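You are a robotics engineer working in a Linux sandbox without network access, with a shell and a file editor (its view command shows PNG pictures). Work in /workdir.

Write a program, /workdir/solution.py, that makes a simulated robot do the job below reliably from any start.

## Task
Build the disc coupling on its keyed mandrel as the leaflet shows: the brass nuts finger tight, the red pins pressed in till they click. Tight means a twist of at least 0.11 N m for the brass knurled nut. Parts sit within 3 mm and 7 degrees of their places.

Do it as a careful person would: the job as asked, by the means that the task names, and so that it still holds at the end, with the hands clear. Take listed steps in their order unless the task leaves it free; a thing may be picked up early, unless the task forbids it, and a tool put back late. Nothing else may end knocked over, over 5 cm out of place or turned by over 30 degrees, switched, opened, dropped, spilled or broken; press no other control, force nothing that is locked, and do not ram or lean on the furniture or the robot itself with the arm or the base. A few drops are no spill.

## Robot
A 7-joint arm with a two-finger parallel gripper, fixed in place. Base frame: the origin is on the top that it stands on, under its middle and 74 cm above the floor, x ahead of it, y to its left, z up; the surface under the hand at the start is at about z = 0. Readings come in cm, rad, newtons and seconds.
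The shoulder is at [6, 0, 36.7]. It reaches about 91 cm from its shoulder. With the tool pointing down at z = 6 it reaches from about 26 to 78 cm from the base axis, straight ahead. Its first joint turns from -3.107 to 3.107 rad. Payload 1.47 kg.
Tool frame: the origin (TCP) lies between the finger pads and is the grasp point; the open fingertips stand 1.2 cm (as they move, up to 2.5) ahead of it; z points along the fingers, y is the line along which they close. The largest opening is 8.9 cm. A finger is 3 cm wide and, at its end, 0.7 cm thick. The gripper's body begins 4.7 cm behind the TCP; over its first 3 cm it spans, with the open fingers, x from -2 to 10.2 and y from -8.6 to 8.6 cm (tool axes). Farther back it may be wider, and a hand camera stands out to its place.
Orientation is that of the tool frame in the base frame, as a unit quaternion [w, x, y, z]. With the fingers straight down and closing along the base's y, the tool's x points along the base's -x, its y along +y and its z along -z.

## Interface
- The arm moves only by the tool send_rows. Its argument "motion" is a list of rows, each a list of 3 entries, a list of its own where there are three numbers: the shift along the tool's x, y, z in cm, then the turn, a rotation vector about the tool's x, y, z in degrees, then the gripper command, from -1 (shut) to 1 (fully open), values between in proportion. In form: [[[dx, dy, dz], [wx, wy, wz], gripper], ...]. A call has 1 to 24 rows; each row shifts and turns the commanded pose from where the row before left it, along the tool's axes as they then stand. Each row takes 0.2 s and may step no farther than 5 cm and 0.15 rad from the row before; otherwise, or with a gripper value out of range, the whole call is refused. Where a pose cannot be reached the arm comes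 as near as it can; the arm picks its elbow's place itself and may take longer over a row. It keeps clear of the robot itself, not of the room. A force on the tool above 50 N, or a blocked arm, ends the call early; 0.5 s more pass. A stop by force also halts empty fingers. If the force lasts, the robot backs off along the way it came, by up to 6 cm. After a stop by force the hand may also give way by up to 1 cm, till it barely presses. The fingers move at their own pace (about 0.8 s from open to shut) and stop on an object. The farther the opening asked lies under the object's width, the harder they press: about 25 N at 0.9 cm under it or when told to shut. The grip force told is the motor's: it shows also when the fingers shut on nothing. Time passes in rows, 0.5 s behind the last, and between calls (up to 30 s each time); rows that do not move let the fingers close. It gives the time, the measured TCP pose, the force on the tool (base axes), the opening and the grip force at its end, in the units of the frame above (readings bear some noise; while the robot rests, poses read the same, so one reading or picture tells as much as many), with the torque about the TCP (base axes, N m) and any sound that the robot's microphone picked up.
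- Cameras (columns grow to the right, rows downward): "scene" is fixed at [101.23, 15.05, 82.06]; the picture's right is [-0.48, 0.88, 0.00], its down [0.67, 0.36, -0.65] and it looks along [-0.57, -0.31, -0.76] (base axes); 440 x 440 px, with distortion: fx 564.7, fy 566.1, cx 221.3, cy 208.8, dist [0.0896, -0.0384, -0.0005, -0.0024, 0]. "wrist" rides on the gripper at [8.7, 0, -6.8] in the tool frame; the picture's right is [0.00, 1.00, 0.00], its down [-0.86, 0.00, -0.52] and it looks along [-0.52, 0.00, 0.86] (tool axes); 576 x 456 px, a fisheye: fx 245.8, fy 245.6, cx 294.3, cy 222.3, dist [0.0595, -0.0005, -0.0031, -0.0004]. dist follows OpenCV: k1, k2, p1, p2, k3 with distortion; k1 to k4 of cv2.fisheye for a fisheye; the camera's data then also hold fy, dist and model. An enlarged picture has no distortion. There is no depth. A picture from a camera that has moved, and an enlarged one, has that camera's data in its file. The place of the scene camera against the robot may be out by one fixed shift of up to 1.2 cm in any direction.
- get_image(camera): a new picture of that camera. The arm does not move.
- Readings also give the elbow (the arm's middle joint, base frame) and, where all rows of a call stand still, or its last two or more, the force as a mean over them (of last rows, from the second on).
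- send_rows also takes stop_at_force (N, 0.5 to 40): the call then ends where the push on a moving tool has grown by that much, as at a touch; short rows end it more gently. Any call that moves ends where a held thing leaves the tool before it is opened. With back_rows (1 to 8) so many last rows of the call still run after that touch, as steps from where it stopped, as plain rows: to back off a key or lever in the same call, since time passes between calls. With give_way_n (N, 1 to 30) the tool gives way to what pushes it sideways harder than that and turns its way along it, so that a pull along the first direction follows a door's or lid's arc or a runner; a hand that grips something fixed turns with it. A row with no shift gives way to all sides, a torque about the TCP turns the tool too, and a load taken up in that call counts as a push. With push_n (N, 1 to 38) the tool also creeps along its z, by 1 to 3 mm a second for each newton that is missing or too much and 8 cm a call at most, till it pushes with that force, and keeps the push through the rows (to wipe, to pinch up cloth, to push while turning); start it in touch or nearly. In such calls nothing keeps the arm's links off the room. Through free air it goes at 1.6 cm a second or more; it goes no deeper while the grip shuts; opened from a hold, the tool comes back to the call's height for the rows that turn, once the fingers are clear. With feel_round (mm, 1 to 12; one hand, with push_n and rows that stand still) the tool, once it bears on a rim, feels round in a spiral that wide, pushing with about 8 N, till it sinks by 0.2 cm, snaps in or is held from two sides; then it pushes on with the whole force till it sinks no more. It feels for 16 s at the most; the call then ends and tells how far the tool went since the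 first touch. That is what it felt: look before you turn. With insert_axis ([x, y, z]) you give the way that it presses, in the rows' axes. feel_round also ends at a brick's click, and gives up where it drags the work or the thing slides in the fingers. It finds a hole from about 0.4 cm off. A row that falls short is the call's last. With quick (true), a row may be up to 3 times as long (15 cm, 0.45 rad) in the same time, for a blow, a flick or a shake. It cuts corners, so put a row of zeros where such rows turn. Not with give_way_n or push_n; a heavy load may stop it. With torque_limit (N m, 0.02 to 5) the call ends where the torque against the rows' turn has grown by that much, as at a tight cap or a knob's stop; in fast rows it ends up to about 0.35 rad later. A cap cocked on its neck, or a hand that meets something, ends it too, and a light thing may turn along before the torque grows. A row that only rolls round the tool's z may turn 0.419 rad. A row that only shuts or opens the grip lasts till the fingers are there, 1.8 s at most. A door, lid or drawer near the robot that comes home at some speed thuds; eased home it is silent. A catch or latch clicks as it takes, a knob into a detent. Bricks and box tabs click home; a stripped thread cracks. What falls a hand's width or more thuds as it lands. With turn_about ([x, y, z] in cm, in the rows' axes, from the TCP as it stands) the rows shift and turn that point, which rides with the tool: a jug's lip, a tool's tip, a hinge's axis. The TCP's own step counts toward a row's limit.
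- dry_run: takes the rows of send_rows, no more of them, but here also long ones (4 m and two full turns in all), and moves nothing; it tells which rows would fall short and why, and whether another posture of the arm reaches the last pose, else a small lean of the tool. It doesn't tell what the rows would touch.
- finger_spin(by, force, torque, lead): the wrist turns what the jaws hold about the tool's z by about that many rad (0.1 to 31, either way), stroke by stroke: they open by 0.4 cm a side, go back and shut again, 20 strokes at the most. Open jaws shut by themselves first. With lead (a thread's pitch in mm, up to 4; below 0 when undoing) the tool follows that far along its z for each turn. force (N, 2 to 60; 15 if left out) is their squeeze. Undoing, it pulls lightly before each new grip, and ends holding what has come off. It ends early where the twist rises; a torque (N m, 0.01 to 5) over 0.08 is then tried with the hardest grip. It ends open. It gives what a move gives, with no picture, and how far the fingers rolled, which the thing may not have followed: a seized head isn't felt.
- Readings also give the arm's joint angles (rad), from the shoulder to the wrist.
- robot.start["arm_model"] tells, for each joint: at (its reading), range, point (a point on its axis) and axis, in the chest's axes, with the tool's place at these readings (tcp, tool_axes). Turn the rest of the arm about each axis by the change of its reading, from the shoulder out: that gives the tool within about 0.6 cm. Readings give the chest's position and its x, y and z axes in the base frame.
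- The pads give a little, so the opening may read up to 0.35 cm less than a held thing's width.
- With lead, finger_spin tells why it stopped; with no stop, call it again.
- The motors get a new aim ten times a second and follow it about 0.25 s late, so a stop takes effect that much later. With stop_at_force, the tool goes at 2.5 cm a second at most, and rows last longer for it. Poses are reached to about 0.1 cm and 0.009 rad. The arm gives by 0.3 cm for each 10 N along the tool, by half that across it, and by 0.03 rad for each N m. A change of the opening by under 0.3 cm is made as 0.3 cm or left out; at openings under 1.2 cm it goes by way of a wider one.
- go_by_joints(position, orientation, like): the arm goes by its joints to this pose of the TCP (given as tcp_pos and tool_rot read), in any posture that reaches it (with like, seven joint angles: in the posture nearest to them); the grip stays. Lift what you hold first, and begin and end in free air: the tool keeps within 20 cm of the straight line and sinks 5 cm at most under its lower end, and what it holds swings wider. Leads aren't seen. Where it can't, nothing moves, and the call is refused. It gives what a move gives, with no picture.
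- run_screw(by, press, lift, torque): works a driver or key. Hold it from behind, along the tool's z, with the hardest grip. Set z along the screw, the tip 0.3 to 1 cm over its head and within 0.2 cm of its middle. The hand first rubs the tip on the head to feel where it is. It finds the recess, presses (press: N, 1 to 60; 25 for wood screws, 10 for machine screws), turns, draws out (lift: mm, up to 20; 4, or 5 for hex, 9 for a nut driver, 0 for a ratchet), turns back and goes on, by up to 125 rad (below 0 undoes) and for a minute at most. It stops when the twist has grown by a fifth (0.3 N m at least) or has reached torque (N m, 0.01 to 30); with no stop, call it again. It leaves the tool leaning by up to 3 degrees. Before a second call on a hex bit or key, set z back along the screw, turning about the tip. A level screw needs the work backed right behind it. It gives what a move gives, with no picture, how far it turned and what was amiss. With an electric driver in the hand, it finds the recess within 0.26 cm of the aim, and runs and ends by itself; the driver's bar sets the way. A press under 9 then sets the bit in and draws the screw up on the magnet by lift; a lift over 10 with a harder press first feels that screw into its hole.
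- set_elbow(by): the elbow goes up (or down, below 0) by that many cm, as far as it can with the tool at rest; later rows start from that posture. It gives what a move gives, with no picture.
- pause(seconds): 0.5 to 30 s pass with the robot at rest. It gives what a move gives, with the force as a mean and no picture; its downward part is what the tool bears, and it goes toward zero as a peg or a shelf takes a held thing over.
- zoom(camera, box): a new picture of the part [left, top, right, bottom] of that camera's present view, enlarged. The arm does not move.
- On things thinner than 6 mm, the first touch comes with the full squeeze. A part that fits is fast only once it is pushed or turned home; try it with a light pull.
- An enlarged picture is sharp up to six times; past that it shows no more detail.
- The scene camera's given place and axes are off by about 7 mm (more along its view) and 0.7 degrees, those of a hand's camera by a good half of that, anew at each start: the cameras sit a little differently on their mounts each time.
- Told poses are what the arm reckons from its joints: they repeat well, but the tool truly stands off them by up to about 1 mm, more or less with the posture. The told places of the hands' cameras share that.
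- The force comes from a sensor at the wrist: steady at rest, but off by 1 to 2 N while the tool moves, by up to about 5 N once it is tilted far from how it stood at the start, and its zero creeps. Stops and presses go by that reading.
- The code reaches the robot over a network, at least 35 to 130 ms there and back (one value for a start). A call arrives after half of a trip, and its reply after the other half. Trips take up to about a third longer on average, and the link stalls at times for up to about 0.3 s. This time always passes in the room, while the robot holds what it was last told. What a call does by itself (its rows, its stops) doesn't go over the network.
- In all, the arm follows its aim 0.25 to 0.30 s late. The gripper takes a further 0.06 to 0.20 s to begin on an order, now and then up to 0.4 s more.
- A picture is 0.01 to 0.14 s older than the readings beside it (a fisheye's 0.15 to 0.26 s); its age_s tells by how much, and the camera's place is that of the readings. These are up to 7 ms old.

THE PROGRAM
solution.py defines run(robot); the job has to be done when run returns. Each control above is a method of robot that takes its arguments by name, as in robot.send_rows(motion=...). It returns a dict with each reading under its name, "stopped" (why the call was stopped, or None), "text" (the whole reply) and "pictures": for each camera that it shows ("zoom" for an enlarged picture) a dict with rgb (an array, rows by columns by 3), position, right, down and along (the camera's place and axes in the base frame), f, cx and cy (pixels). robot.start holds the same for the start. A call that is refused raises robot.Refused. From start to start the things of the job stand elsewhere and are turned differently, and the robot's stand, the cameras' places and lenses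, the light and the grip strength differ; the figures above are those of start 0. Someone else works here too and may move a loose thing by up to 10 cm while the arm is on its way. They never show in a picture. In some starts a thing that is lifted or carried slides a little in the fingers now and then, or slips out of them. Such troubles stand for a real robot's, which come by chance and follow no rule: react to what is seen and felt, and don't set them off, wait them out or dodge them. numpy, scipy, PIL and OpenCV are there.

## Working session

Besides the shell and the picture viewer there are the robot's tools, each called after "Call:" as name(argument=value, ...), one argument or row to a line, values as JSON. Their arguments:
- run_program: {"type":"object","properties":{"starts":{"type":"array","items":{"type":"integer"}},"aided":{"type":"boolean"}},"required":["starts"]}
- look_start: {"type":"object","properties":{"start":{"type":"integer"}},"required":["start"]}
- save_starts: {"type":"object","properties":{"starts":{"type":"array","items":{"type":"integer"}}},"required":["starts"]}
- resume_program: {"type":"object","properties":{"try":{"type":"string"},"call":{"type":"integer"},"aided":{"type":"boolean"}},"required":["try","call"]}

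Start 0 reads:
time_s: 0.0
tcp_pos: [45.61, -8.13, 32.7]
tool_rot: [0.001, -0.001, 1.0, -0.001]
wrist_force: [0.0, 0.0, 0.0]
wrist_torque: [0.0, 0.0, 0.0]
opening: 8.87
grasp_force: 0.1
joint angles: [-1.749, -0.939, 1.18, 2.199, 0.848, 1.471, 2.243]
elbow: [14.7, 21.3, 55.59]
chest position: [-0.03, 0.0, 36.69]
chest axes: [[1.0, 0.0, 0.0], [0.0, 1.0, 0.0], [0.0, 0.0, 1.0]]
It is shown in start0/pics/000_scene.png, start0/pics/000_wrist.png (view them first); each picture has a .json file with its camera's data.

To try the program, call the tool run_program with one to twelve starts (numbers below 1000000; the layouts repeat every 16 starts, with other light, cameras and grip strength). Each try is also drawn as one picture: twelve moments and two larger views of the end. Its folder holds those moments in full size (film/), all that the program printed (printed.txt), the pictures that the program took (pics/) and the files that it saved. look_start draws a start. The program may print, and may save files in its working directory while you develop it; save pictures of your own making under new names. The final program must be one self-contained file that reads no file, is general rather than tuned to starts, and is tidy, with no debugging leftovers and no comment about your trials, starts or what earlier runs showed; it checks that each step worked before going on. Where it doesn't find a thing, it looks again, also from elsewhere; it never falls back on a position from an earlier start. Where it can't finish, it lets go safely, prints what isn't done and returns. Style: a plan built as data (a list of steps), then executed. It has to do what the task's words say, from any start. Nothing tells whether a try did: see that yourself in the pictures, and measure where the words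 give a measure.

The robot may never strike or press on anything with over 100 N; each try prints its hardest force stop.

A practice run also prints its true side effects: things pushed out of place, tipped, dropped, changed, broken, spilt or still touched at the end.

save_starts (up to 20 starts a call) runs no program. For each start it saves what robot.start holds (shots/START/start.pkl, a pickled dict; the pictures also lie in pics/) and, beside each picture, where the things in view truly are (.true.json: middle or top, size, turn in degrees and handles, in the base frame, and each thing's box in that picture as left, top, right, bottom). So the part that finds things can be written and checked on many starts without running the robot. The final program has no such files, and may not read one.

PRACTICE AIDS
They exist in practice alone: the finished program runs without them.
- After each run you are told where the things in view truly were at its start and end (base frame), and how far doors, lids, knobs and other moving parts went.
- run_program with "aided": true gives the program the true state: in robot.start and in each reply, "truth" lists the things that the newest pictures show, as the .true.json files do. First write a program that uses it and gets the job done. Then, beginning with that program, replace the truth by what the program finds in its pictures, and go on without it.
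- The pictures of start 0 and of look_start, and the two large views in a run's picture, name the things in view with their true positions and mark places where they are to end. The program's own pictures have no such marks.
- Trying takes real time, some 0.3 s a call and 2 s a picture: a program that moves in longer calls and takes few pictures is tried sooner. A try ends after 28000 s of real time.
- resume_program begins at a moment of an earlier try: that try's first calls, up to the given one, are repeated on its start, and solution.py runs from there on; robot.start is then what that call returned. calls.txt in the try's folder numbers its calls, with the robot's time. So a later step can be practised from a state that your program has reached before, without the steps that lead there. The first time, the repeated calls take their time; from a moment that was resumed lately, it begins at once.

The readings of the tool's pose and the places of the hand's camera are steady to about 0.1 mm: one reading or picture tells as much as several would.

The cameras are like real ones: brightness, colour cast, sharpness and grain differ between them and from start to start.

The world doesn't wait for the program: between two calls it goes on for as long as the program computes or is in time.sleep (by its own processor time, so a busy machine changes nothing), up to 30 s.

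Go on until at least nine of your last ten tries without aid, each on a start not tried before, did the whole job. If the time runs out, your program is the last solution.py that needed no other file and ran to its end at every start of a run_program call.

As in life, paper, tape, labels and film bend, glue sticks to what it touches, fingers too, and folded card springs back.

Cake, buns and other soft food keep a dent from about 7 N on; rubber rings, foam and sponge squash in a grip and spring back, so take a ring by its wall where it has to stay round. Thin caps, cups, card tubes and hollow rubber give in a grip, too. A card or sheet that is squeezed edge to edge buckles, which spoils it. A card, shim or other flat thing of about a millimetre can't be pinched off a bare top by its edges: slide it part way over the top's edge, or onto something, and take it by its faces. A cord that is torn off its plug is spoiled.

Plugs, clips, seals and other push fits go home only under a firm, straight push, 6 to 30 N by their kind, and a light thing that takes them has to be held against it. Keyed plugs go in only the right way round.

```bash
cd /workdir; ls -laR . | head -50; cat start0/pics/*.json; nproc; python3 -c "import cv2,scipy,numpy;print(cv2.__version__,scipy.__version__,numpy.__version__)"
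```

```text
.:
total 16
drwxr-xr-x  4 agent agent 4096 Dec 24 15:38 .
drwxr-xr-x 22 root  root  4096 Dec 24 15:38 ..
drwxr-xr-x  2 agent agent 4096 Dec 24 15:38 pics
drwxr-xr-x  3 agent agent 4096 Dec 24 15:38 start0

./pics:
total 8
drwxr-xr-x 2 agent agent 4096 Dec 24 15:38 .
drwxr-xr-x 4 agent agent 4096 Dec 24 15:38 ..

./start0:
total 12
drwxr-xr-x 3 agent agent 4096 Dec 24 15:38 .
drwxr-xr-x 4 agent agent 4096 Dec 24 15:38 ..
drwxr-xr-x 2 agent agent 4096 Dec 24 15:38 pics

./start0/pics:
total 708
drwxr-xr-x 2 agent agent   4096 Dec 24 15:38 .
drwxr-xr-x 3 agent agent   4096 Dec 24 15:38 ..
-rw-r--r-- 1 agent agent    275 Jan  1  1970 000_scene.json
-rw-r--r-- 1 agent agent 291757 Jan  1  1970 000_scene.png
-rw-r--r-- 1 agent agent    266 Jan  1  1970 000_wrist.json
-rw-r--r-- 1 agent agent 411727 Jan  1  1970 000_wrist.png
{"position": [101.23, 15.05, 82.06], "right": [-0.4782, 0.8782, 0.0], "down": [0.6682, 0.3638, -0.649], "along": [-0.5699, -0.3104, -0.7608], "f": 564.7, "cx": 221.3, "cy": 208.8, "fy": 566.1, "dist": [0.0896, -0.0384, -0.0005, -0.0024, 0], "model": "radial", "age_s": 0.109}{"position": [36.97, -8.11, 39.41], "right": [-0.0027, 1.0, -0.0012], "down": [0.855, 0.003, 0.5185], "along": [0.5185, 0.0004, -0.855], "f": 245.8, "cx": 294.3, "cy": 222.3, "fy": 245.6, "dist": [0.0595, -0.0005, -0.0031, -0.0004], "model": "fisheye", "age_s": 0.2}2
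4.12.0 1.16.1 2.3.5
```

View /workdir/start0/pics/000_scene.png

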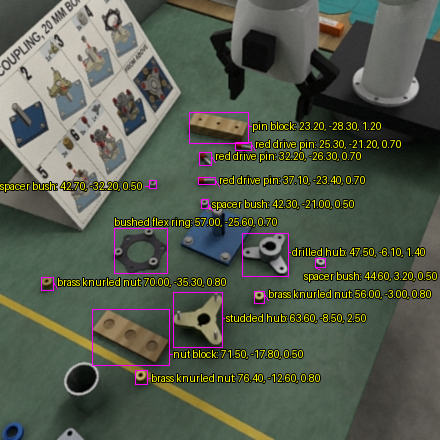

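View /workdir/start0/pics/000_wrist.png

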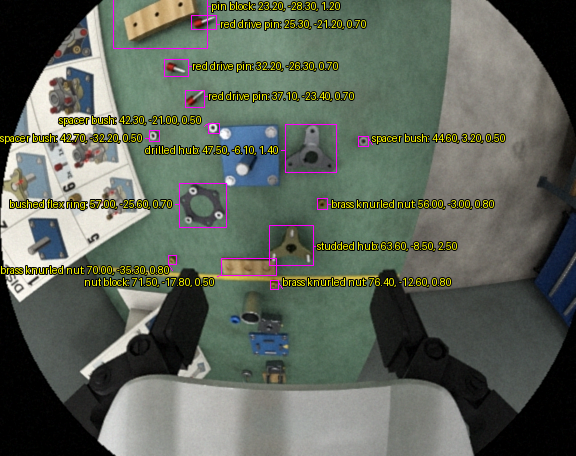

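Call:
save_starts(
  starts=[0,1,2,3,4,5,6,7,8,9,10,11,12,13,14,15],
)

```text
shots/0: start.pkl, pics/000_scene.true.json, pics/000_wrist.true.json
shots/1: start.pkl, pics/000_scene.true.json, pics/000_wrist.true.json
shots/2: start.pkl, pics/000_scene.true.json, pics/000_wrist.true.json
shots/3: start.pkl, pics/000_scene.true.json, pics/000_wrist.true.json
shots/4: start.pkl, pics/000_scene.true.json, pics/000_wrist.true.json
shots/5: start.pkl, pics/000_scene.true.json, pics/000_wrist.true.json
shots/6: start.pkl, pics/000_scene.true.json, pics/000_wrist.true.json
shots/7: start.pkl, pics/000_scene.true.json, pics/000_wrist.true.json
shots/8: start.pkl, pics/000_scene.true.json, pics/000_wrist.true.json
shots/9: start.pkl, pics/000_scene.true.json, pics/000_wrist.true.json
shots/10: start.pkl, pics/000_scene.true.json, pics/000_wrist.true.json
shots/11: start.pkl, pics/000_scene.true.json, pics/000_wrist.true.json
shots/12: start.pkl, pics/000_scene.true.json, pics/000_wrist.true.json
shots/13: start.pkl, pics/000_scene.true.json, pics/000_wrist.true.json
shots/14: start.pkl, pics/000_scene.true.json, pics/000_wrist.true.json
shots/15: start.pkl, pics/000_scene.true.json, pics/000_wrist.true.json
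```

Call:
look_start(
  start=1,
)

```text
time_s: 0.0
tcp_pos: [15.47, -35.46, 31.79]
tool_rot: [0.0, -0.001, 1.0, 0.0]
wrist_force: [0.0, 0.0, 0.0]
wrist_torque: [0.0, 0.0, 0.0]
opening: 8.9
grasp_force: 0.0
joint angles: [-1.403, -0.335, 0.086, 2.405, 0.031, 1.072, 1.803]
elbow: [5.71, 4.69, 66.11]
chest position: [0.01, 0.0, 36.7]
chest axes: [[1.0, 0.0004, 0.0], [-0.0004, 1.0, 0.0], [0.0, 0.0, 1.0]]
pictures: runs/002_start1/pics/000_scene.png, runs/002_start1/pics/000_wrist.png
```

```bash
cd /workdir; cat shots/0/pics/000_scene.true.json; echo; cat shots/0/pics/000_wrist.true.json; python3 -c "
import pickle
d=pickle.load(open('shots/0/start.pkl','rb'))
for k,v in d.items():
    if k=='pictures':
        for c,p in v.items(): print(c,{a:(b if a!='rgb' else b.shape) for a,b in p.items()})
    else: print(k,repr(v))
"
python3 -c "
from PIL import Image
for cam,(w,h) in (('scene',(440,440)),('wrist',(576,456))):
  for g in range(2):
    W=Image.new('RGB',(w*4 if cam=='scene' else w*3,h*2 if cam=='scene' else h*3))
    n=4 if cam=='scene' else 3
    for i in range(8):
        W.paste(Image.open(f'shots/{g*8+i}/pics/000_{cam}.png'),((i%n)*w,(i//n)*h))
    W.save(f'/tmp/m_{cam}{g}.png')
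"
```

```text
{"time_s": 0.0, "things": [{"name": "studded hub", "centre": [63.6, -8.5, 2.5], "size": [8.6, 7.7, 4.9], "yaw": 88.0, "tilt": 0, "foot_top_z": [0.0, 4.9], "box": [173, 292, 222, 347]}, {"name": "bushed flex ring", "centre": [57.0, -25.6, 0.7], "size": [8.4, 9.4, 1.3], "yaw": -80.0, "tilt": 0, "foot_top_z": [0.0, 1.3], "box": [114, 228, 167, 273]}, {"name": "drilled hub", "centre": [47.5, -6.1, 1.4], "size": [8.6, 7.7, 2.8], "yaw": 27.0, "tilt": 0, "foot_top_z": [0.0, 2.8], "box": [242, 233, 288, 276]}, {"name": "spacer bush", "centre": [42.7, -32.2, 0.5], "size": [1.4, 1.4, 1.0], "yaw": 118.0, "tilt": 0, "foot_top_z": [0.0, 1.0], "box": [149, 180, 156, 188]}, {"name": "spacer bush", "centre": [44.6, 3.2, 0.5], "size": [1.4, 1.4, 1.0], "yaw": -95.0, "tilt": 0, "foot_top_z": [0.0, 1.0], "box": [315, 258, 325, 267]}, {"name": "spacer bush", "centre": [42.3, -21.0, 0.5], "size": [1.4, 1.4, 1.0], "yaw": 80.0, "tilt": 0, "foot_top_z": [0.0, 1.0], "box": [201, 199, 208, 208]}, {"name": "brass knurled nut", "centre": [76.4, -12.6, 0.8], "size": [1.6, 1.6, 1.6], "yaw": -104.0, "tilt": 0, "foot_top_z": [0.0, 1.6], "box": [135, 370, 147, 384]}, {"name": "red drive pin", "centre": [32.2, -26.3, 0.7], "size": [1.4, 1.4, 3.2], "yaw": 155.0, "tilt": 90, "foot_top_z": [-0.1, 1.5], "box": [199, 152, 211, 165]}, {"name": "brass knurled nut", "centre": [70.0, -35.3, 0.8], "size": [1.6, 1.6, 1.6], "yaw": 101.0, "tilt": 0, "foot_top_z": [0.0, 1.6], "box": [41, 277, 53, 290]}, {"name": "red drive pin", "centre": [25.3, -21.2, 0.7], "size": [1.4, 1.4, 3.2], "yaw": 12.0, "tilt": 90, "foot_top_z": [-0.3, 1.7], "box": [235, 142, 251, 150]}, {"name": "brass knurled nut", "centre": [56.0, -3.0, 0.8], "size": [1.6, 1.6, 1.6], "yaw": -37.0, "tilt": 0, "foot_top_z": [0.0, 1.6], "box": [254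, 291, 264, 303]}, {"name": "red drive pin", "centre": [37.1, -23.4, 0.7], "size": [1.4, 1.4, 3.2], "yaw": 121.0, "tilt": 90, "foot_top_z": [0.0, 1.4], "box": [198, 177, 215, 184]}, {"name": "nut block", "centre": [71.5, -17.8, 0.5], "size": [4.0, 11.6, 1.0], "yaw": -180.0, "tilt": 0, "foot_top_z": [0.0, 1.0], "box": [92, 309, 169, 365]}, {"name": "pin block", "centre": [23.2, -28.3, 1.2], "size": [4.0, 11.6, 2.4], "yaw": -170.0, "tilt": 0, "foot_top_z": [0.0, 2.4], "box": [189, 112, 248, 143]}]}
{"time_s": 0.0, "things": [{"name": "studded hub", "centre": [63.6, -8.5, 2.5], "size": [8.6, 7.7, 4.9], "yaw": 88.0, "tilt": 0, "foot_top_z": [0.0, 4.9], "box": [269, 225, 313, 265]}, {"name": "bushed flex ring", "centre": [57.0, -25.6, 0.7], "size": [8.4, 9.4, 1.3], "yaw": -80.0, "tilt": 0, "foot_top_z": [0.0, 1.3], "box": [179, 183, 226, 227]}, {"name": "drilled hub", "centre": [47.5, -6.1, 1.4], "size": [8.6, 7.7, 2.8], "yaw": 27.0, "tilt": 0, "foot_top_z": [0.0, 2.8], "box": [285, 124, 336, 172]}, {"name": "spacer bush", "centre": [42.7, -32.2, 0.5], "size": [1.4, 1.4, 1.0], "yaw": 118.0, "tilt": 0, "foot_top_z": [0.0, 1.0], "box": [149, 130, 159, 141]}, {"name": "spacer bush", "centre": [44.6, 3.2, 0.5], "size": [1.4, 1.4, 1.0], "yaw": -95.0, "tilt": 0, "foot_top_z": [0.0, 1.0], "box": [358, 136, 368, 146]}, {"name": "spacer bush", "centre": [42.3, -21.0, 0.5], "size": [1.4, 1.4, 1.0], "yaw": 80.0, "tilt": 0, "foot_top_z": [0.0, 1.0], "box": [208, 123, 219, 133]}, {"name": "brass knurled nut", "centre": [76.4, -12.6, 0.8], "size": [1.6, 1.6, 1.6], "yaw": -104.0, "tilt": 0, "foot_top_z": [0.0, 1.6], "box": [270, 280, 278, 289]}, {"name": "red drive pin", "centre": [32.2, -26.3, 0.7], "size": [1.4, 1.4, 3.2], "yaw": 155.0, "tilt": 90, "foot_top_z": [-0.1, 1.5], "box": [164,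 59, 188, 76]}, {"name": "brass knurled nut", "centre": [70.0, -35.3, 0.8], "size": [1.6, 1.6, 1.6], "yaw": 101.0, "tilt": 0, "foot_top_z": [0.0, 1.6], "box": [168, 255, 176, 264]}, {"name": "red drive pin", "centre": [25.3, -21.2, 0.7], "size": [1.4, 1.4, 3.2], "yaw": 12.0, "tilt": 90, "foot_top_z": [-0.3, 1.7], "box": [191, 15, 216, 29]}, {"name": "brass knurled nut", "centre": [56.0, -3.0, 0.8], "size": [1.6, 1.6, 1.6], "yaw": -37.0, "tilt": 0, "foot_top_z": [0.0, 1.6], "box": [317, 198, 327, 209]}, {"name": "red drive pin", "centre": [37.1, -23.4, 0.7], "size": [1.4, 1.4, 3.2], "yaw": 121.0, "tilt": 90, "foot_top_z": [0.0, 1.4], "box": [185, 90, 204, 107]}, {"name": "nut block", "centre": [71.5, -17.8, 0.5], "size": [4.0, 11.6, 1.0], "yaw": -180.0, "tilt": 0, "foot_top_z": [0.0, 1.0], "box": [221, 258, 276, 275]}, {"name": "pin block", "centre": [23.2, -28.3, 1.2], "size": [4.0, 11.6, 2.4], "yaw": -170.0, "tilt": 0, "foot_top_z": [0.0, 2.4], "box": [113, -15, 207, 48]}]}stopped None
text 'time_s: 0.0\ntcp_pos: [45.61, -8.13, 32.7]\ntool_rot: [0.001, -0.001, 1.0, -0.001]\nwrist_force: [0.0, 0.0, 0.0]\nwrist_torque: [0.0, 0.0, 0.0]\nopening: 8.87\ngrasp_force: 0.1\njoint angles: [-1.749, -0.939, 1.18, 2.199, 0.848, 1.471, 2.243]\nelbow: [14.7, 21.3, 55.59]\nchest position: [-0.03, 0.0, 36.69]\nchest axes: [[1.0, 0.0, 0.0], [0.0, 1.0, 0.0], [0.0, 0.0, 1.0]]'
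time_s 0.0
tcp_pos [45.61, -8.13, 32.7]
tool_rot [0.001, -0.001, 1.0, -0.001]
wrist_force [0.0, 0.0, 0.0]
wrist_torque [0.0, 0.0, 0.0]
opening 8.87
grasp_force 0.1
joint angles [-1.749, -0.939, 1.18, 2.199, 0.848, 1.471, 2.243]
elbow [14.7, 21.3, 55.59]
chest position [-0.03, 0.0, 36.69]
chest axes [[1.0, 0.0, 0.0], [0.0, 1.0, 0.0], [0.0, 0.0, 1.0]]
scene {'position': array([101.23,  15.05,  82.06]), 'right': array([-0.4782,  0.8782,  0.    ]), 'down': array([ 0.6682,  0.3638, -0.649 ]), 'along': array([-0.5699, -0.3104, -0.7608]), 'f': 564.7, 'cx': 221.3, 'cy': 208.8, 'fy': 566.1, 'dist': array([ 0.0896, -0.0384, -0.0005, -0.0024,  0.    ]), 'model': 'radial', 'age_s': 0.109, 'rgb': (440, 440, 3)}
wrist {'position': array([36.97, -8.11, 39.41]), 'right': array([-0.0027,  1.    , -0.0012]), 'down': array([0.855 , 0.003 , 0.5185]), 'along': array([ 5.185e-01,  4.000e-04, -8.550e-01]), 'f': 245.8, 'cx': 294.3, 'cy': 222.3, 'fy': 245.6, 'dist': array([ 0.0595, -0.0005, -0.0031, -0.0004]), 'model': 'fisheye', 'age_s': 0.2, 'rgb': (456, 576, 3)}
arm_model {'at': [-1.74812, -0.93969, 1.18002, 2.19894, 0.84806, 1.47061, 2.24257], 'range': [[-3.05433, 3.05433], [-2.02458, 2.05949], [-3.05433, 3.05433], [-0.05236, 3.15905], [-3.05433, 3.05433], [-1.65806, 3.10669], [-3.05433, 3.05433]], 'point': [[6.0, 0.0, 0.0], [6.0, 0.0, 0.0], [10.17, 23.28, 17.29], [14.74, 21.27, 18.91], [40.85, -2.15, 20.65], [40.85, -2.15, 20.65], [45.61, -8.1, 10.97]], 'axis': [[0.0, 0.0, 1.0], [0.9843, -0.1764, 0.0], [0.1424, 0.7947, 0.5901], [0.4712, 0.4698, -0.7465], [0.6206, -0.778, -0.0979], [0.7817, 0.6236, -0.0001], [0.0013, -0.0017, -1.0]], 'slides': [False, False, False, False, False, False, False], 'tcp': [45.63, -8.13, -4.01], 'tool_axes': [[-1.0, -0.0015, -0.0013], [-0.0015, 1.0, -0.0017], [0.0013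, -0.0017, -1.0]]}
```

View /tmp/m_scene0.png

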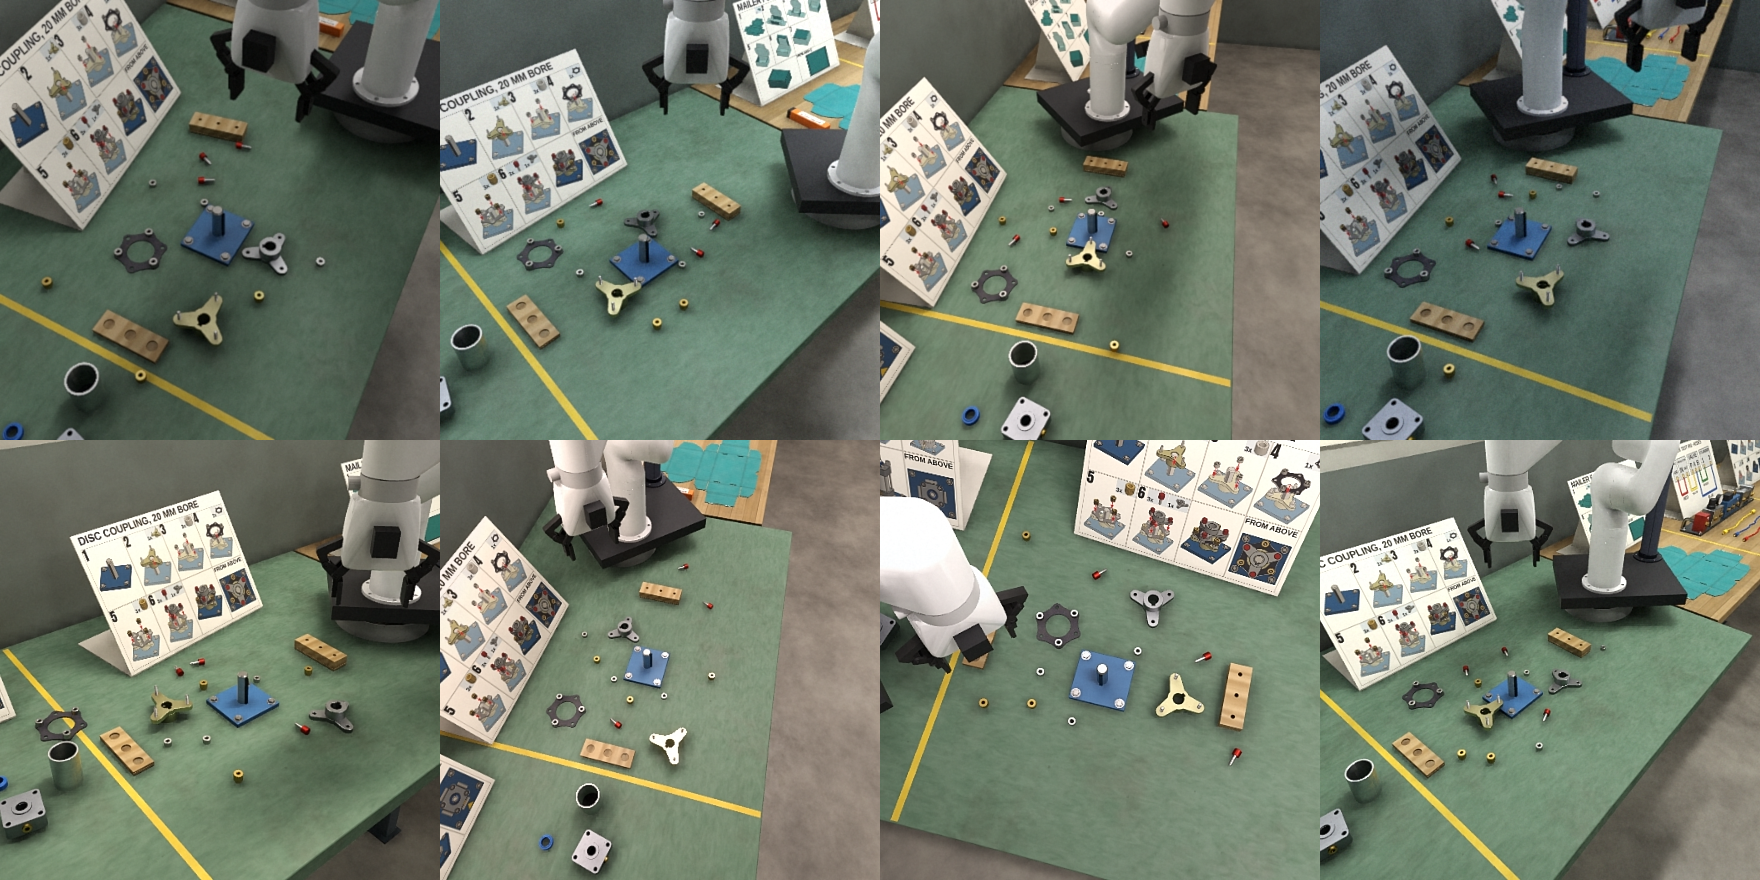

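View /tmp/m_scene1.png

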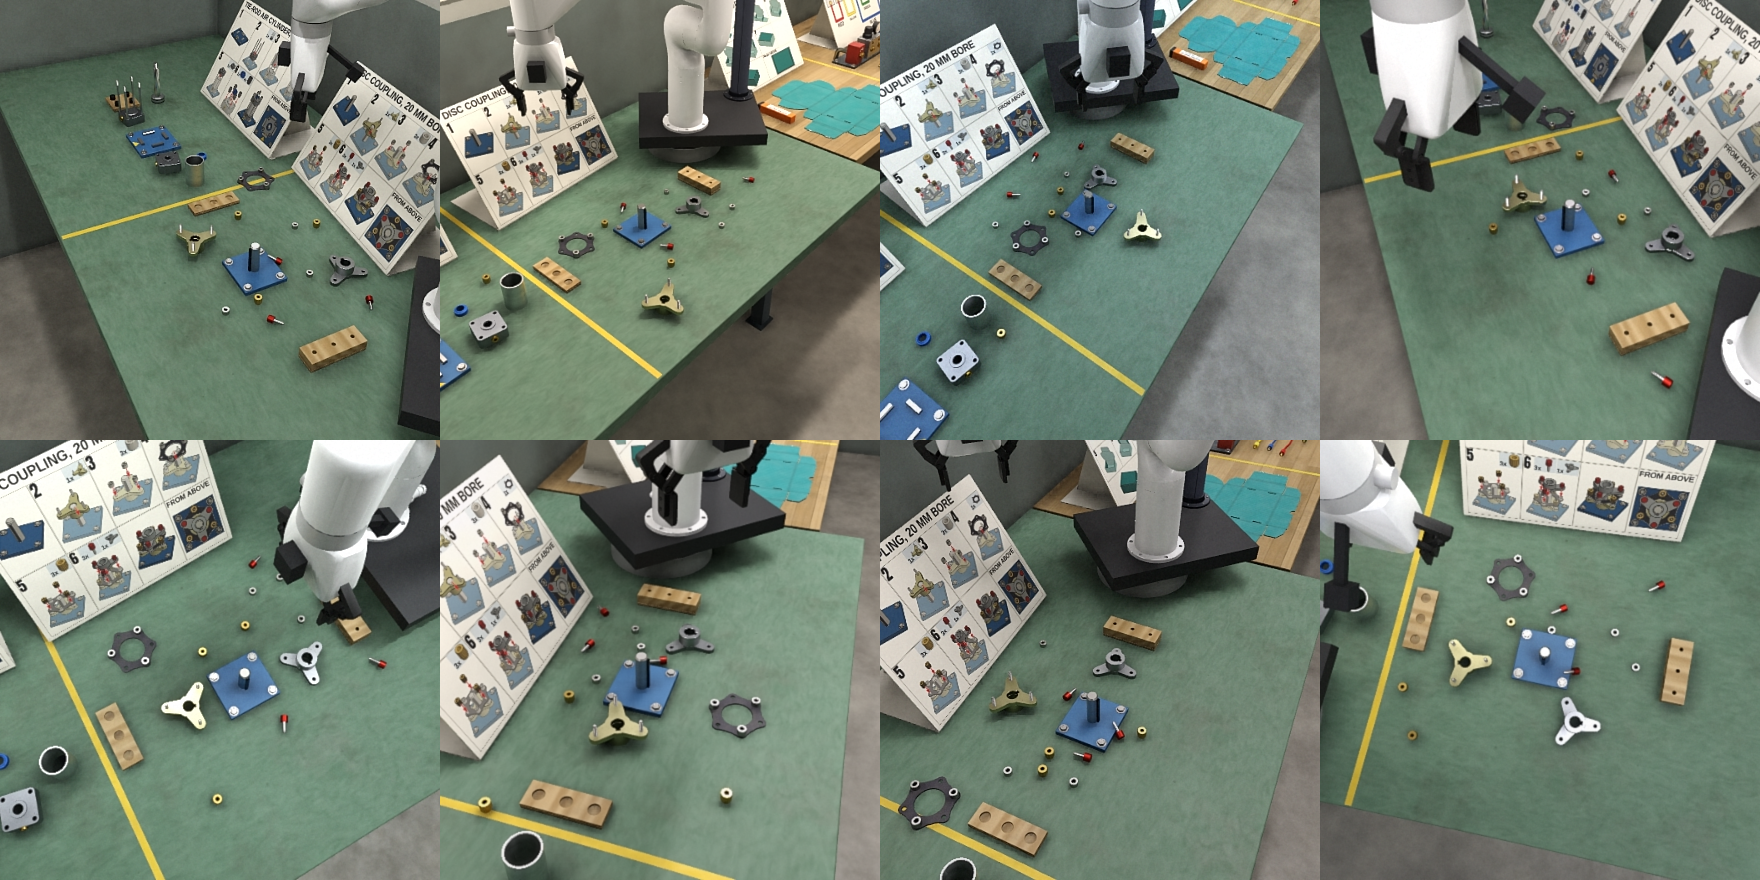

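```bash
cd /workdir; python3 -c "
import json,pickle
for s in range(16):
    d=pickle.load(open(f'shots/{s}/start.pkl','rb'))
    T={}
    for c in ('scene','wrist'):
        for t in json.load(open(f'shots/{s}/pics/000_{c}.true.json'))['things']:
            T[(t['name'],tuple(t.get('centre',t.get('top'))))]=t
    print(s,d['tcp_pos'],d['pictures']['scene']['position'], d['pictures']['wrist']['f'],d['pictures']['wrist']['rgb'].shape)
    print('   ','; '.join(f\"{k[0].split()[-2][:3]}{k[0].split()[-1]} {k[1][0]},{k[1][1]},{k[1][2]} y{t['yaw']:.0f} t{t['tilt']}\" for k,t in sorted(T.items())))
"
cat > solution.py <<'E'
def run(robot):
    print(robot.start['text'])
    for b in ([60,40,260,240],[70,60,170,150],[130,50,230,140],[90,130,180,230],[170,110,265,210],[200,225,285,300],[140,235,210,300],[0,255,65,315],[300,245,365,305],[90,275,160,340],[285,185,355,245],[165,205,215,255]):
        r=robot.zoom(camera='scene',box=b)
        print(r['text'])
E
```

```text
0 [45.61, -8.13, 32.7] [101.23  15.05  82.06] 245.8 (456, 576, 3)
    knunut 56.0,-3.0,0.8 y-37 t0; knunut 70.0,-35.3,0.8 y101 t0; knunut 76.4,-12.6,0.8 y-104 t0; flering 57.0,-25.6,0.7 y-80 t0; drihub 47.5,-6.1,1.4 y27 t0; nutblock 71.5,-17.8,0.5 y-180 t0; pinblock 23.2,-28.3,1.2 y-170 t0; dripin 25.3,-21.2,0.7 y12 t90; dripin 32.2,-26.3,0.7 y155 t90; dripin 37.1,-23.4,0.7 y121 t90; spabush 42.3,-21.0,0.5 y80 t0; spabush 42.7,-32.2,0.5 y118 t0; spabush 44.6,3.2,0.5 y-95 t0; stuhub 63.6,-8.5,2.5 y88 t0
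1 [15.47, -35.46, 31.79] [ 87.59 -38.15  71.9 ] 245.8 (456, 576, 3)
    knunut 12.8,-63.6,0.8 y4 t0; knunut 33.7,-36.2,0.8 y47 t0; knunut 38.2,-40.8,0.8 y-30 t0; flering 21.4,-66.1,0.7 y-47 t0; drihub 10.5,-44.5,1.4 y-121 t0; pinblock 4.0,-29.2,1.2 y135 t0; dripin 5.5,-57.0,0.7 y-51 t90; dripin 11.8,-29.8,0.7 y-123 t90; dripin 19.8,-33.7,0.7 y-127 t90; spabush 8.2,-32.5,0.5 y69 t0; spabush 23.6,-36.6,0.5 y-132 t0; spabush 26.6,-56.8,0.5 y15 t0; stuhub 32.5,-49.4,2.5 y148 t0
2 [45.04, -10.8, 32.27] [ 95.59 -55.75  71.86] 245.8 (456, 576, 3)
    knunut 23.0,-39.7,0.8 y-128 t0; knunut 32.5,-31.0,0.8 y148 t0; knunut 63.9,-34.1,0.8 y-142 t0; flering 39.1,-47.8,0.7 y-23 t0; drihub 27.7,-14.1,1.4 y-140 t0; pinblock 18.2,-8.0,1.2 y135 t0; dripin 24.1,-23.4,0.7 y57 t90; dripin 30.2,-40.0,0.7 y-64 t90; dripin 43.0,-6.9,0.7 y125 t90; spabush 24.9,-27.9,0.5 y-75 t0; spabush 33.0,-18.3,0.5 y-111 t0; spabush 47.0,-19.5,0.5 y64 t0; stuhub 43.8,-28.0,2.5 y48 t0
3 [51.12, 0.3, 37.59] [112.76 -46.27  65.74] 245.8 (456, 576, 3)
    knunut 28.4,-12.0,0.8 y-27 t0; knunut 30.6,-31.4,0.8 y17 t0; knunut 65.3,-40.5,0.8 y90 t0; flering 40.5,-41.4,0.7 y-121 t0; drihub 43.7,-7.0,1.4 y-101 t0; dripin 19.4,-17.8,0.7 y-8 t90; dripin 26.0,-17.5,0.7 y57 t90; dripin 39.4,-29.0,0.7 y-65 t90; spabush 27.8,-5.3,0.5 y170 t0; spabush 33.6,1.1,0.5 y162 t0; spabush 34.7,-22.3,0.5 y138 t0; stuhub 55.7,-22.3,2.5 y141 t0
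4 [45.07, -10.55, 28.43] [121.87 -24.28  67.15] 245.8 (456, 576, 3)
    knunut 25.3,-17.6,0.8 y25 t0; knunut 32.5,-38.4,0.8 y103 t0; knunut 56.7,-29.2,0.8 y-12 t0; flering 46.5,-62.6,0.7 y-113 t0; drihub 38.1,-12.4,1.4 y-117 t0; pinblock 18.2,-15.1,1.2 y135 t0; dripin 24.3,-41.1,0.7 y-66 t90; dripin 27.5,-44.6,0.7 y-145 t90; dripin 43.2,-19.0,0.7 y137 t90; spabush 28.9,-28.0,0.5 y147 t0; spabush 48.2,-35.6,0.5 y42 t0; spabush 49.6,-42.3,0.5 y-160 t0; stuhub 41.2,-44.5,2.5 y132 t0
5 [29.51, -20.09, 31.65] [ 88.77 -40.48  88.08] 245.8 (456, 576, 3)Traceback (most recent call last):
  File "<string>", line 10, in <module>
    print('   ','; '.join(f"{k[0].split()[-2][:3]}{k[0].split()[-1]} {k[1][0]},{k[1][1]},{k[1][2]} y{t['yaw']:.0f} t{t['tilt']}" for k,t in sorted(T.items())))
                ~~~~~~~~~^^^^^^^^^^^^^^^^^^^^^^^^^^^^^^^^^^^^^^^^^^^^^^^^^^^^^^^^^^^^^^^^^^^^^^^^^^^^^^^^^^^^^^^^^^^^^^^^^^^^^^^^^^^^^^^^^^^^^^^^^^^^^^^^^^^^^
  File "<string>", line 10, in <genexpr>
    print('   ','; '.join(f"{k[0].split()[-2][:3]}{k[0].split()[-1]} {k[1][0]},{k[1][1]},{k[1][2]} y{t['yaw']:.0f} t{t['tilt']}" for k,t in sorted(T.items())))
                             ~~~~~~~~~~~~^^^^
IndexError: list index out of range
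```

Call:
run_program(
  starts=[4],
  aided=true,
)

```text
start 4: the program ran to its end; ended at 1 s after 12 calls; force stops 0; side effects: none; picture: runs/003_start4/film.png
truly, at the start (base frame, cm): studded hub middle [41.2, -44.5, 2.5], turned 132.0 degrees; bushed flex ring middle [46.5, -62.6, 0.7], turned -113.0 degrees; drilled hub middle [38.1, -12.4, 1.4], turned -117.0 degrees; spacer bush middle [49.6, -42.3, 0.5], turned -160.0 degrees; spacer bush middle [28.9, -28.0, 0.5], turned 147.0 degrees; spacer bush middle [48.2, -35.6, 0.5], turned 42.0 degrees; brass knurled nut middle [56.7, -29.2, 0.8], turned -12.0 degrees; red drive pin middle [43.2, -19.0, 0.7], turned 137.0 degrees; brass knurled nut middle [32.5, -38.4, 0.8], turned 103.0 degrees; red drive pin middle [27.5, -44.6, 0.7], turned -145.0 degrees; brass knurled nut middle [25.3, -17.6, 0.8], turned 25.0 degrees; red drive pin middle [24.3, -41.1, 0.7], turned -66.0 degrees; pin block middle [18.2, -15.1, 1.2], turned 135.0 degrees
truly, at the end (base frame, cm): studded hub middle [41.2, -44.5, 2.5], turned 132.0 degrees; bushed flex ring middle [46.5, -62.6, 0.7], turned -113.0 degrees; drilled hub middle [38.1, -12.4, 1.4], turned -117.0 degrees; spacer bush middle [49.6, -42.3, 0.5], turned -160.0 degrees; spacer bush middle [28.9, -28.0, 0.5], turned 147.0 degrees; spacer bush middle [48.2, -35.6, 0.5], turned 42.0 degrees; brass knurled nut middle [56.7, -29.2, 0.8], turned -12.0 degrees; red drive pin middle [43.2, -19.0, 0.7], turned 137.0 degrees; brass knurled nut middle [32.5, -38.4, 0.8], turned 103.0 degrees; red drive pin middle [27.5, -44.6, 0.7], turned -145.0 degrees; brass knurled nut middle [25.3, -17.6, 0.8], turned 25.0 degrees; red drive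 pin middle [24.3, -41.1, 0.7], turned -66.0 degrees; pin block middle [18.2, -15.1, 1.2], turned 135.0 degrees
time_s: 0.0
tcp_pos: [45.07, -10.55, 28.43]
tool_rot: [0.0, -0.001, 1.0, 0.001]
wrist_force: [0.0, 0.0, 0.0]
wrist_torque: [0.0, 0.0, 0.0]
opening: 8.89
grasp_force: 0.0
joint angles: [-1.817, -0.944, 1.271, 2.271, 0.909, 1.375, 2.162]
elbow: [16.4, 20.91, 55.21]
chest position: [0.01, 0.01, 36.71]
chest axes: [[1.0, 0.0004, 0.0], [-0.0004, 1.0, 0.0], [0.0, 0.0, 1.0]]
2.22 times; it has an f, cx and cy of its own
4.44 times; it has an f, cx and cy of its own
4.42 times; it has an f, cx and cy of its own
4.42 times; it has an f, cx and cy of its own
4.43 times; it has an f, cx and cy of its own
5.18 times; it has an f, cx and cy of its own
6.30 times; it has an f, cx and cy of its own
6.95 times; it has an f, cx and cy of its own
6.81 times; it has an f, cx and cy of its own
6.33 times; it has an f, cx and cy of its own
6.32 times; it has an f, cx and cy of its own
8.81 times; it has an f, cx and cy of its own
```

```bash
cd /workdir; ls -R runs/003_start4 | head -60; cat runs/003_start4/pics/001*json; python3 -c "
import json,pickle
for s in range(5,16):
    d=pickle.load(open(f'shots/{s}/start.pkl','rb'))
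    T={}
    for c in ('scene','wrist'):
        for t in json.load(open(f'shots/{s}/pics/000_{c}.true.json'))['things']:
            T[(t['name'],tuple(t.get('centre',t.get('top'))))]=t
    print(s,d['tcp_pos'],d['pictures']['scene']['position'], d['pictures']['wrist']['f'],d['pictures']['wrist']['rgb'].shape)
    print('   ','; '.join(f\"{''.join(w[:3] for w in k[0].split()[-2:])} {k[1][0]},{k[1][1]} y{t['yaw']:.0f}\"+(f\" t{t['tilt']}\" if t.get('tilt') and 'pin' not in k[0] else '') for k,t in sorted(T.items())))
"
cat > /workdir/mont.py <<'E'
import sys
from PIL import Image
out=sys.argv[1]; n=int(sys.argv[2]); sc=float(sys.argv[3]); fs=sys.argv[4:]
ims=[Image.open(f).convert('RGB') for f in fs]
ims=[i.resize((int(i.width*sc),int(i.height*sc)),Image.LANCZOS) for i in ims]
w=max(i.width for i in ims);h=max(i.height for i in ims)
W=Image.new('RGB',(w*n,h*((len(ims)+n-1)//n)))
for k,i in enumerate(ims): W.paste(i,((k%n)*w,(k//n)*h))
W.save(out)
E
python3 mont.py /tmp/a.png 4 1 runs/003_start4/pics/*zoom*.png
```

```text
runs/003_start4:
calls.txt
film
film.png
pics
printed.txt
solution.py

runs/003_start4/film:
00_0s.png
01_0s.png
02_0s.png
03_0s.png
04_0s.png
05_0s.png
06_1s.png
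07_1s.png
08_1s.png
09_1s.png
10_1s.png
11_1s.png

runs/003_start4/pics:
000_scene.json
000_scene.png
000_wrist.json
000_wrist.png
001_zoom.json
001_zoom.png
002_zoom.json
002_zoom.png
003_zoom.json
003_zoom.png
004_zoom.json
004_zoom.png
005_zoom.json
005_zoom.png
006_zoom.json
006_zoom.png
007_zoom.json
007_zoom.png
008_zoom.json
008_zoom.png
009_zoom.json
009_zoom.png
010_zoom.json
010_zoom.png
011_zoom.json
011_zoom.png
012_zoom.json
012_zoom.png
{"position": [121.87, -24.28, 67.15], "right": [-0.1123, 0.9937, 0.0], "down": [0.5302, 0.0599, -0.8457], "along": [-0.8404, -0.095, -0.5336], "f": 1236.3, "cx": 354.1, "cy": 370.4, "age_s": 0.027}5 [29.51, -20.09, 31.65] [ 88.77 -40.48  88.08] 245.8 (456, 576, 3)
    knunut 36.1,-26.4 y-149; knunut 50.4,-24.5 y-5; knunut 55.0,-3.7 y83; flerin 44.8,-38.7 y149; drihub 31.2,-16.7 y-11; lea 22.7,-47.1 y133; pinblo 25.2,-0.9 y135; dripin 19.4,10.4 y-101; dripin 35.1,8.7 y-160; dripin 53.6,-30.1 y-71; spabus 27.1,-25.7 y-66; spabus 43.2,-25.2 y87; spabus 53.5,-16.8 y166; stuhub 64.7,-21.2 y13
6 [20.81, 38.89, 29.34] [52.35 40.06 99.14] 245.8 (456, 576, 3)
    wiprin -10.5,30.3 y-135; knunut -7.4,57.3 y124; knunut 19.1,34.4 y6; knunut 23.7,41.7 y176; flerin 12.5,53.3 y-57; cylbar 0.1,32.4 y45; drihub 19.0,70.6 y59; frocap -3.3,23.8 y33; nutblo 7.6,39.8 y45; dripin 7.3,65.9 y93; dripin 32.3,73.1 y-5; dripin 50.2,67.4 y-65; spabus 19.1,46.0 y-93; spabus 24.9,63.5 y-154; spabus 30.2,46.3 y-133; stuhub 36.9,63.5 y-175
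7 [27.85, -25.51, 28.34] [108.48 -25.13  66.28] 245.8 (456, 576, 3)
    knunut 36.1,-34.9 y134; knunut 56.8,-36.8 y-158; knunut 58.1,-31.0 y89; flerin 38.6,-47.3 y-177; drihub 36.8,-13.9 y168; lea 14.9,-53.1 y133; nutblo 55.7,-45.4 y135; pinblo 21.7,-11.5 y135; dripin 24.3,-28.5 y109; dripin 31.4,-38.1 y12; dripin 47.5,-19.6 y-22; spabus 23.8,-2.6 y78; spabus 32.8,-23.3 y9; spabus 55.7,-21.5 y58; stuhub 46.9,-33.5 y161
8 [40.99, -30.61, 28.0] [22.26 78.98 85.93] 245.8 (456, 576, 3)
    wiprin 68.7,-45.8 y-45; knunut 34.9,-27.7 y-55; knunut 40.9,-1.2 y-150; knunut 52.3,-24.8 y179; flerin 52.6,-40.5 y-123; cylbar 66.6,-35.2 y135; drihub 27.3,-15.6 y41; lea 24.6,-38.7 y130; nutblo 59.2,-27.8 y135; dripin 20.4,-7.3 y107; dripin 36.4,2.8 y-100; dripin 40.8,-13.0 y-141; spabus 33.1,-11.8 y46; spabus 39.4,-25.9 y102; spabus 46.0,3.3 y179; stuhub 57.2,-12.8 y134
9 [35.97, -32.01, 30.57] [149.95 -10.93  87.55] 245.8 (456, 576, 3)
    knunut 38.6,-21.6 y-152; knunut 53.5,-6.3 y122; knunut 56.5,-46.0 y-6; flerin 45.3,-27.9 y-145; cylbar 63.1,-38.7 y135; drihub 33.4,1.0 y134; lea 17.0,-40.3 y139; nutblo 55.7,-31.3 y135; dripin 21.0,15.9 y-118; dripin 32.4,-17.4 y81; dripin 47.4,-7.1 y-105; spabus 25.4,-6.2 y-31; spabus 33.0,10.0 y42; spabus 40.3,6.5 y95; stuhub 65.4,-7.9 y74
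10 [46.07, -5.08, 35.36] [105.62 -18.52  83.06] 245.8 (456, 576, 3)
    knunut 36.6,-15.0 y76; knunut 43.3,-18.0 y36; knunut 70.9,-31.0 y104; flerin 48.9,-23.8 y153; drihub 34.4,-3.8 y151; nutblo 59.2,-27.8 y135; pinblo 25.2,6.2 y135; dripin 20.9,-6.9 y-119; dripin 23.7,-20.4 y-29; dripin 35.5,-26.5 y81; spabus 31.1,-12.7 y16; spabus 44.0,-31.3 y-82; spabus 50.0,-12.6 y-22; stuhub 52.9,1.1 y-161
11 [45.7, 7.41, 37.29] [20.25 42.86 70.74] 245.8 (456, 576, 3)
    knunut 32.1,-25.6 y159; knunut 45.7,-40.3 y-121; knunut 53.1,-14.2 y-152; flerin 55.5,-51.8 y-52; drihub 23.1,-23.0 y125; pinblo 21.7,-4.4 y135; dripin 18.1,2.5 y-16; dripin 33.1,-11.1 y-78; dripin 36.9,-36.8 y-136; spabus 12.6,-15.6 y164; spabus 28.2,-29.8 y-6; spabus 40.7,-30.1 y-40; stuhub 51.6,-23.3 y-141
12 [33.87, 14.69, 30.92] [59.9  37.43 93.42] 245.8 (456, 576, 3)
    knunut 36.4,4.9 y-160; knunut 46.1,5.6 y77; knunut 56.6,30.2 y-104; flerin 57.4,-1.7 y-43; drihub 30.1,17.5 y172; nutblo 66.5,12.2 y-180; pinblo 18.5,12.2 y180; dripin 18.4,23.2 y-148; dripin 27.2,-6.6 y-159; dripin 39.8,24.8 y58; spabus 24.8,-1.0 y-110; spabus 26.1,8.8 y-42; spabus 31.2,-1.1 y50; stuhub 54.3,13.6 y-115
13 [44.73, -18.21, 35.36] [ 98.6  -53.32  66.98] 245.8 (456, 576, 3)
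    knunut 33.9,-34.5 y6; knunut 47.6,-51.4 y23; knunut 61.2,-22.5 y-110; flerin 48.9,-12.6 y66; drihub 31.1,-9.9 y124; lea 17.8,-42.0 y135; nutblo 52.1,-41.9 y135; pinblo 18.2,-8.0 y135; dripin 14.7,-20.6 y97; dripin 23.5,-27.3 y-60; dripin 32.5,-18.0 y160; spabus 22.9,-17.6 y-84; spabus 27.9,-18.9 y-105; spabus 31.7,-29.0 y77; stuhub 43.3,-30.4 y70
14 [8.18, -36.52, 33.3] [ 98.95 -46.37  76.92] 245.8 (456, 576, 3)
    knunut 44.9,-36.0 y147; knunut 46.2,-19.6 y45; knunut 47.9,-37.9 y-150; flerin 46.8,-55.9 y57; drihub 29.7,-17.5 y125; lea 11.5,-46.0 y138; pinblo 21.7,-11.5 y135; dripin 33.0,-28.6 y32; dripin 44.4,-23.5 y37; dripin 47.1,-30.9 y-129; spabus 17.9,-29.9 y142; spabus 45.8,-43.3 y-26; spabus 51.5,-33.7 y171; stuhub 31.9,-40.0 y-159
15 [23.94, -27.76, 37.46] [  3.94 -49.51  97.23] 245.8 (456, 576, 3)
    wiprin 28.8,-4.0 y90; knunut 1.9,-27.5 y-130; knunut 9.8,-23.6 y157; knunut 25.6,-40.0 y15; flerin 34.2,-38.0 y81; cylbar 22.8,-13.0 y-90; drihub 10.0,-56.1 y2; frocap 19.2,-4.5 y-102; nutblo 22.8,-23.5 y-90; dripin 18.8,-52.8 y-96; dripin 29.8,-48.2 y126; dripin 38.0,-65.3 y93; spabus 22.2,-64.2 y-101; spabus 25.8,-47.7 y-12; spabus 27.8,-59.3 y56; stuhub 16.6,-34.7 y-165
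```

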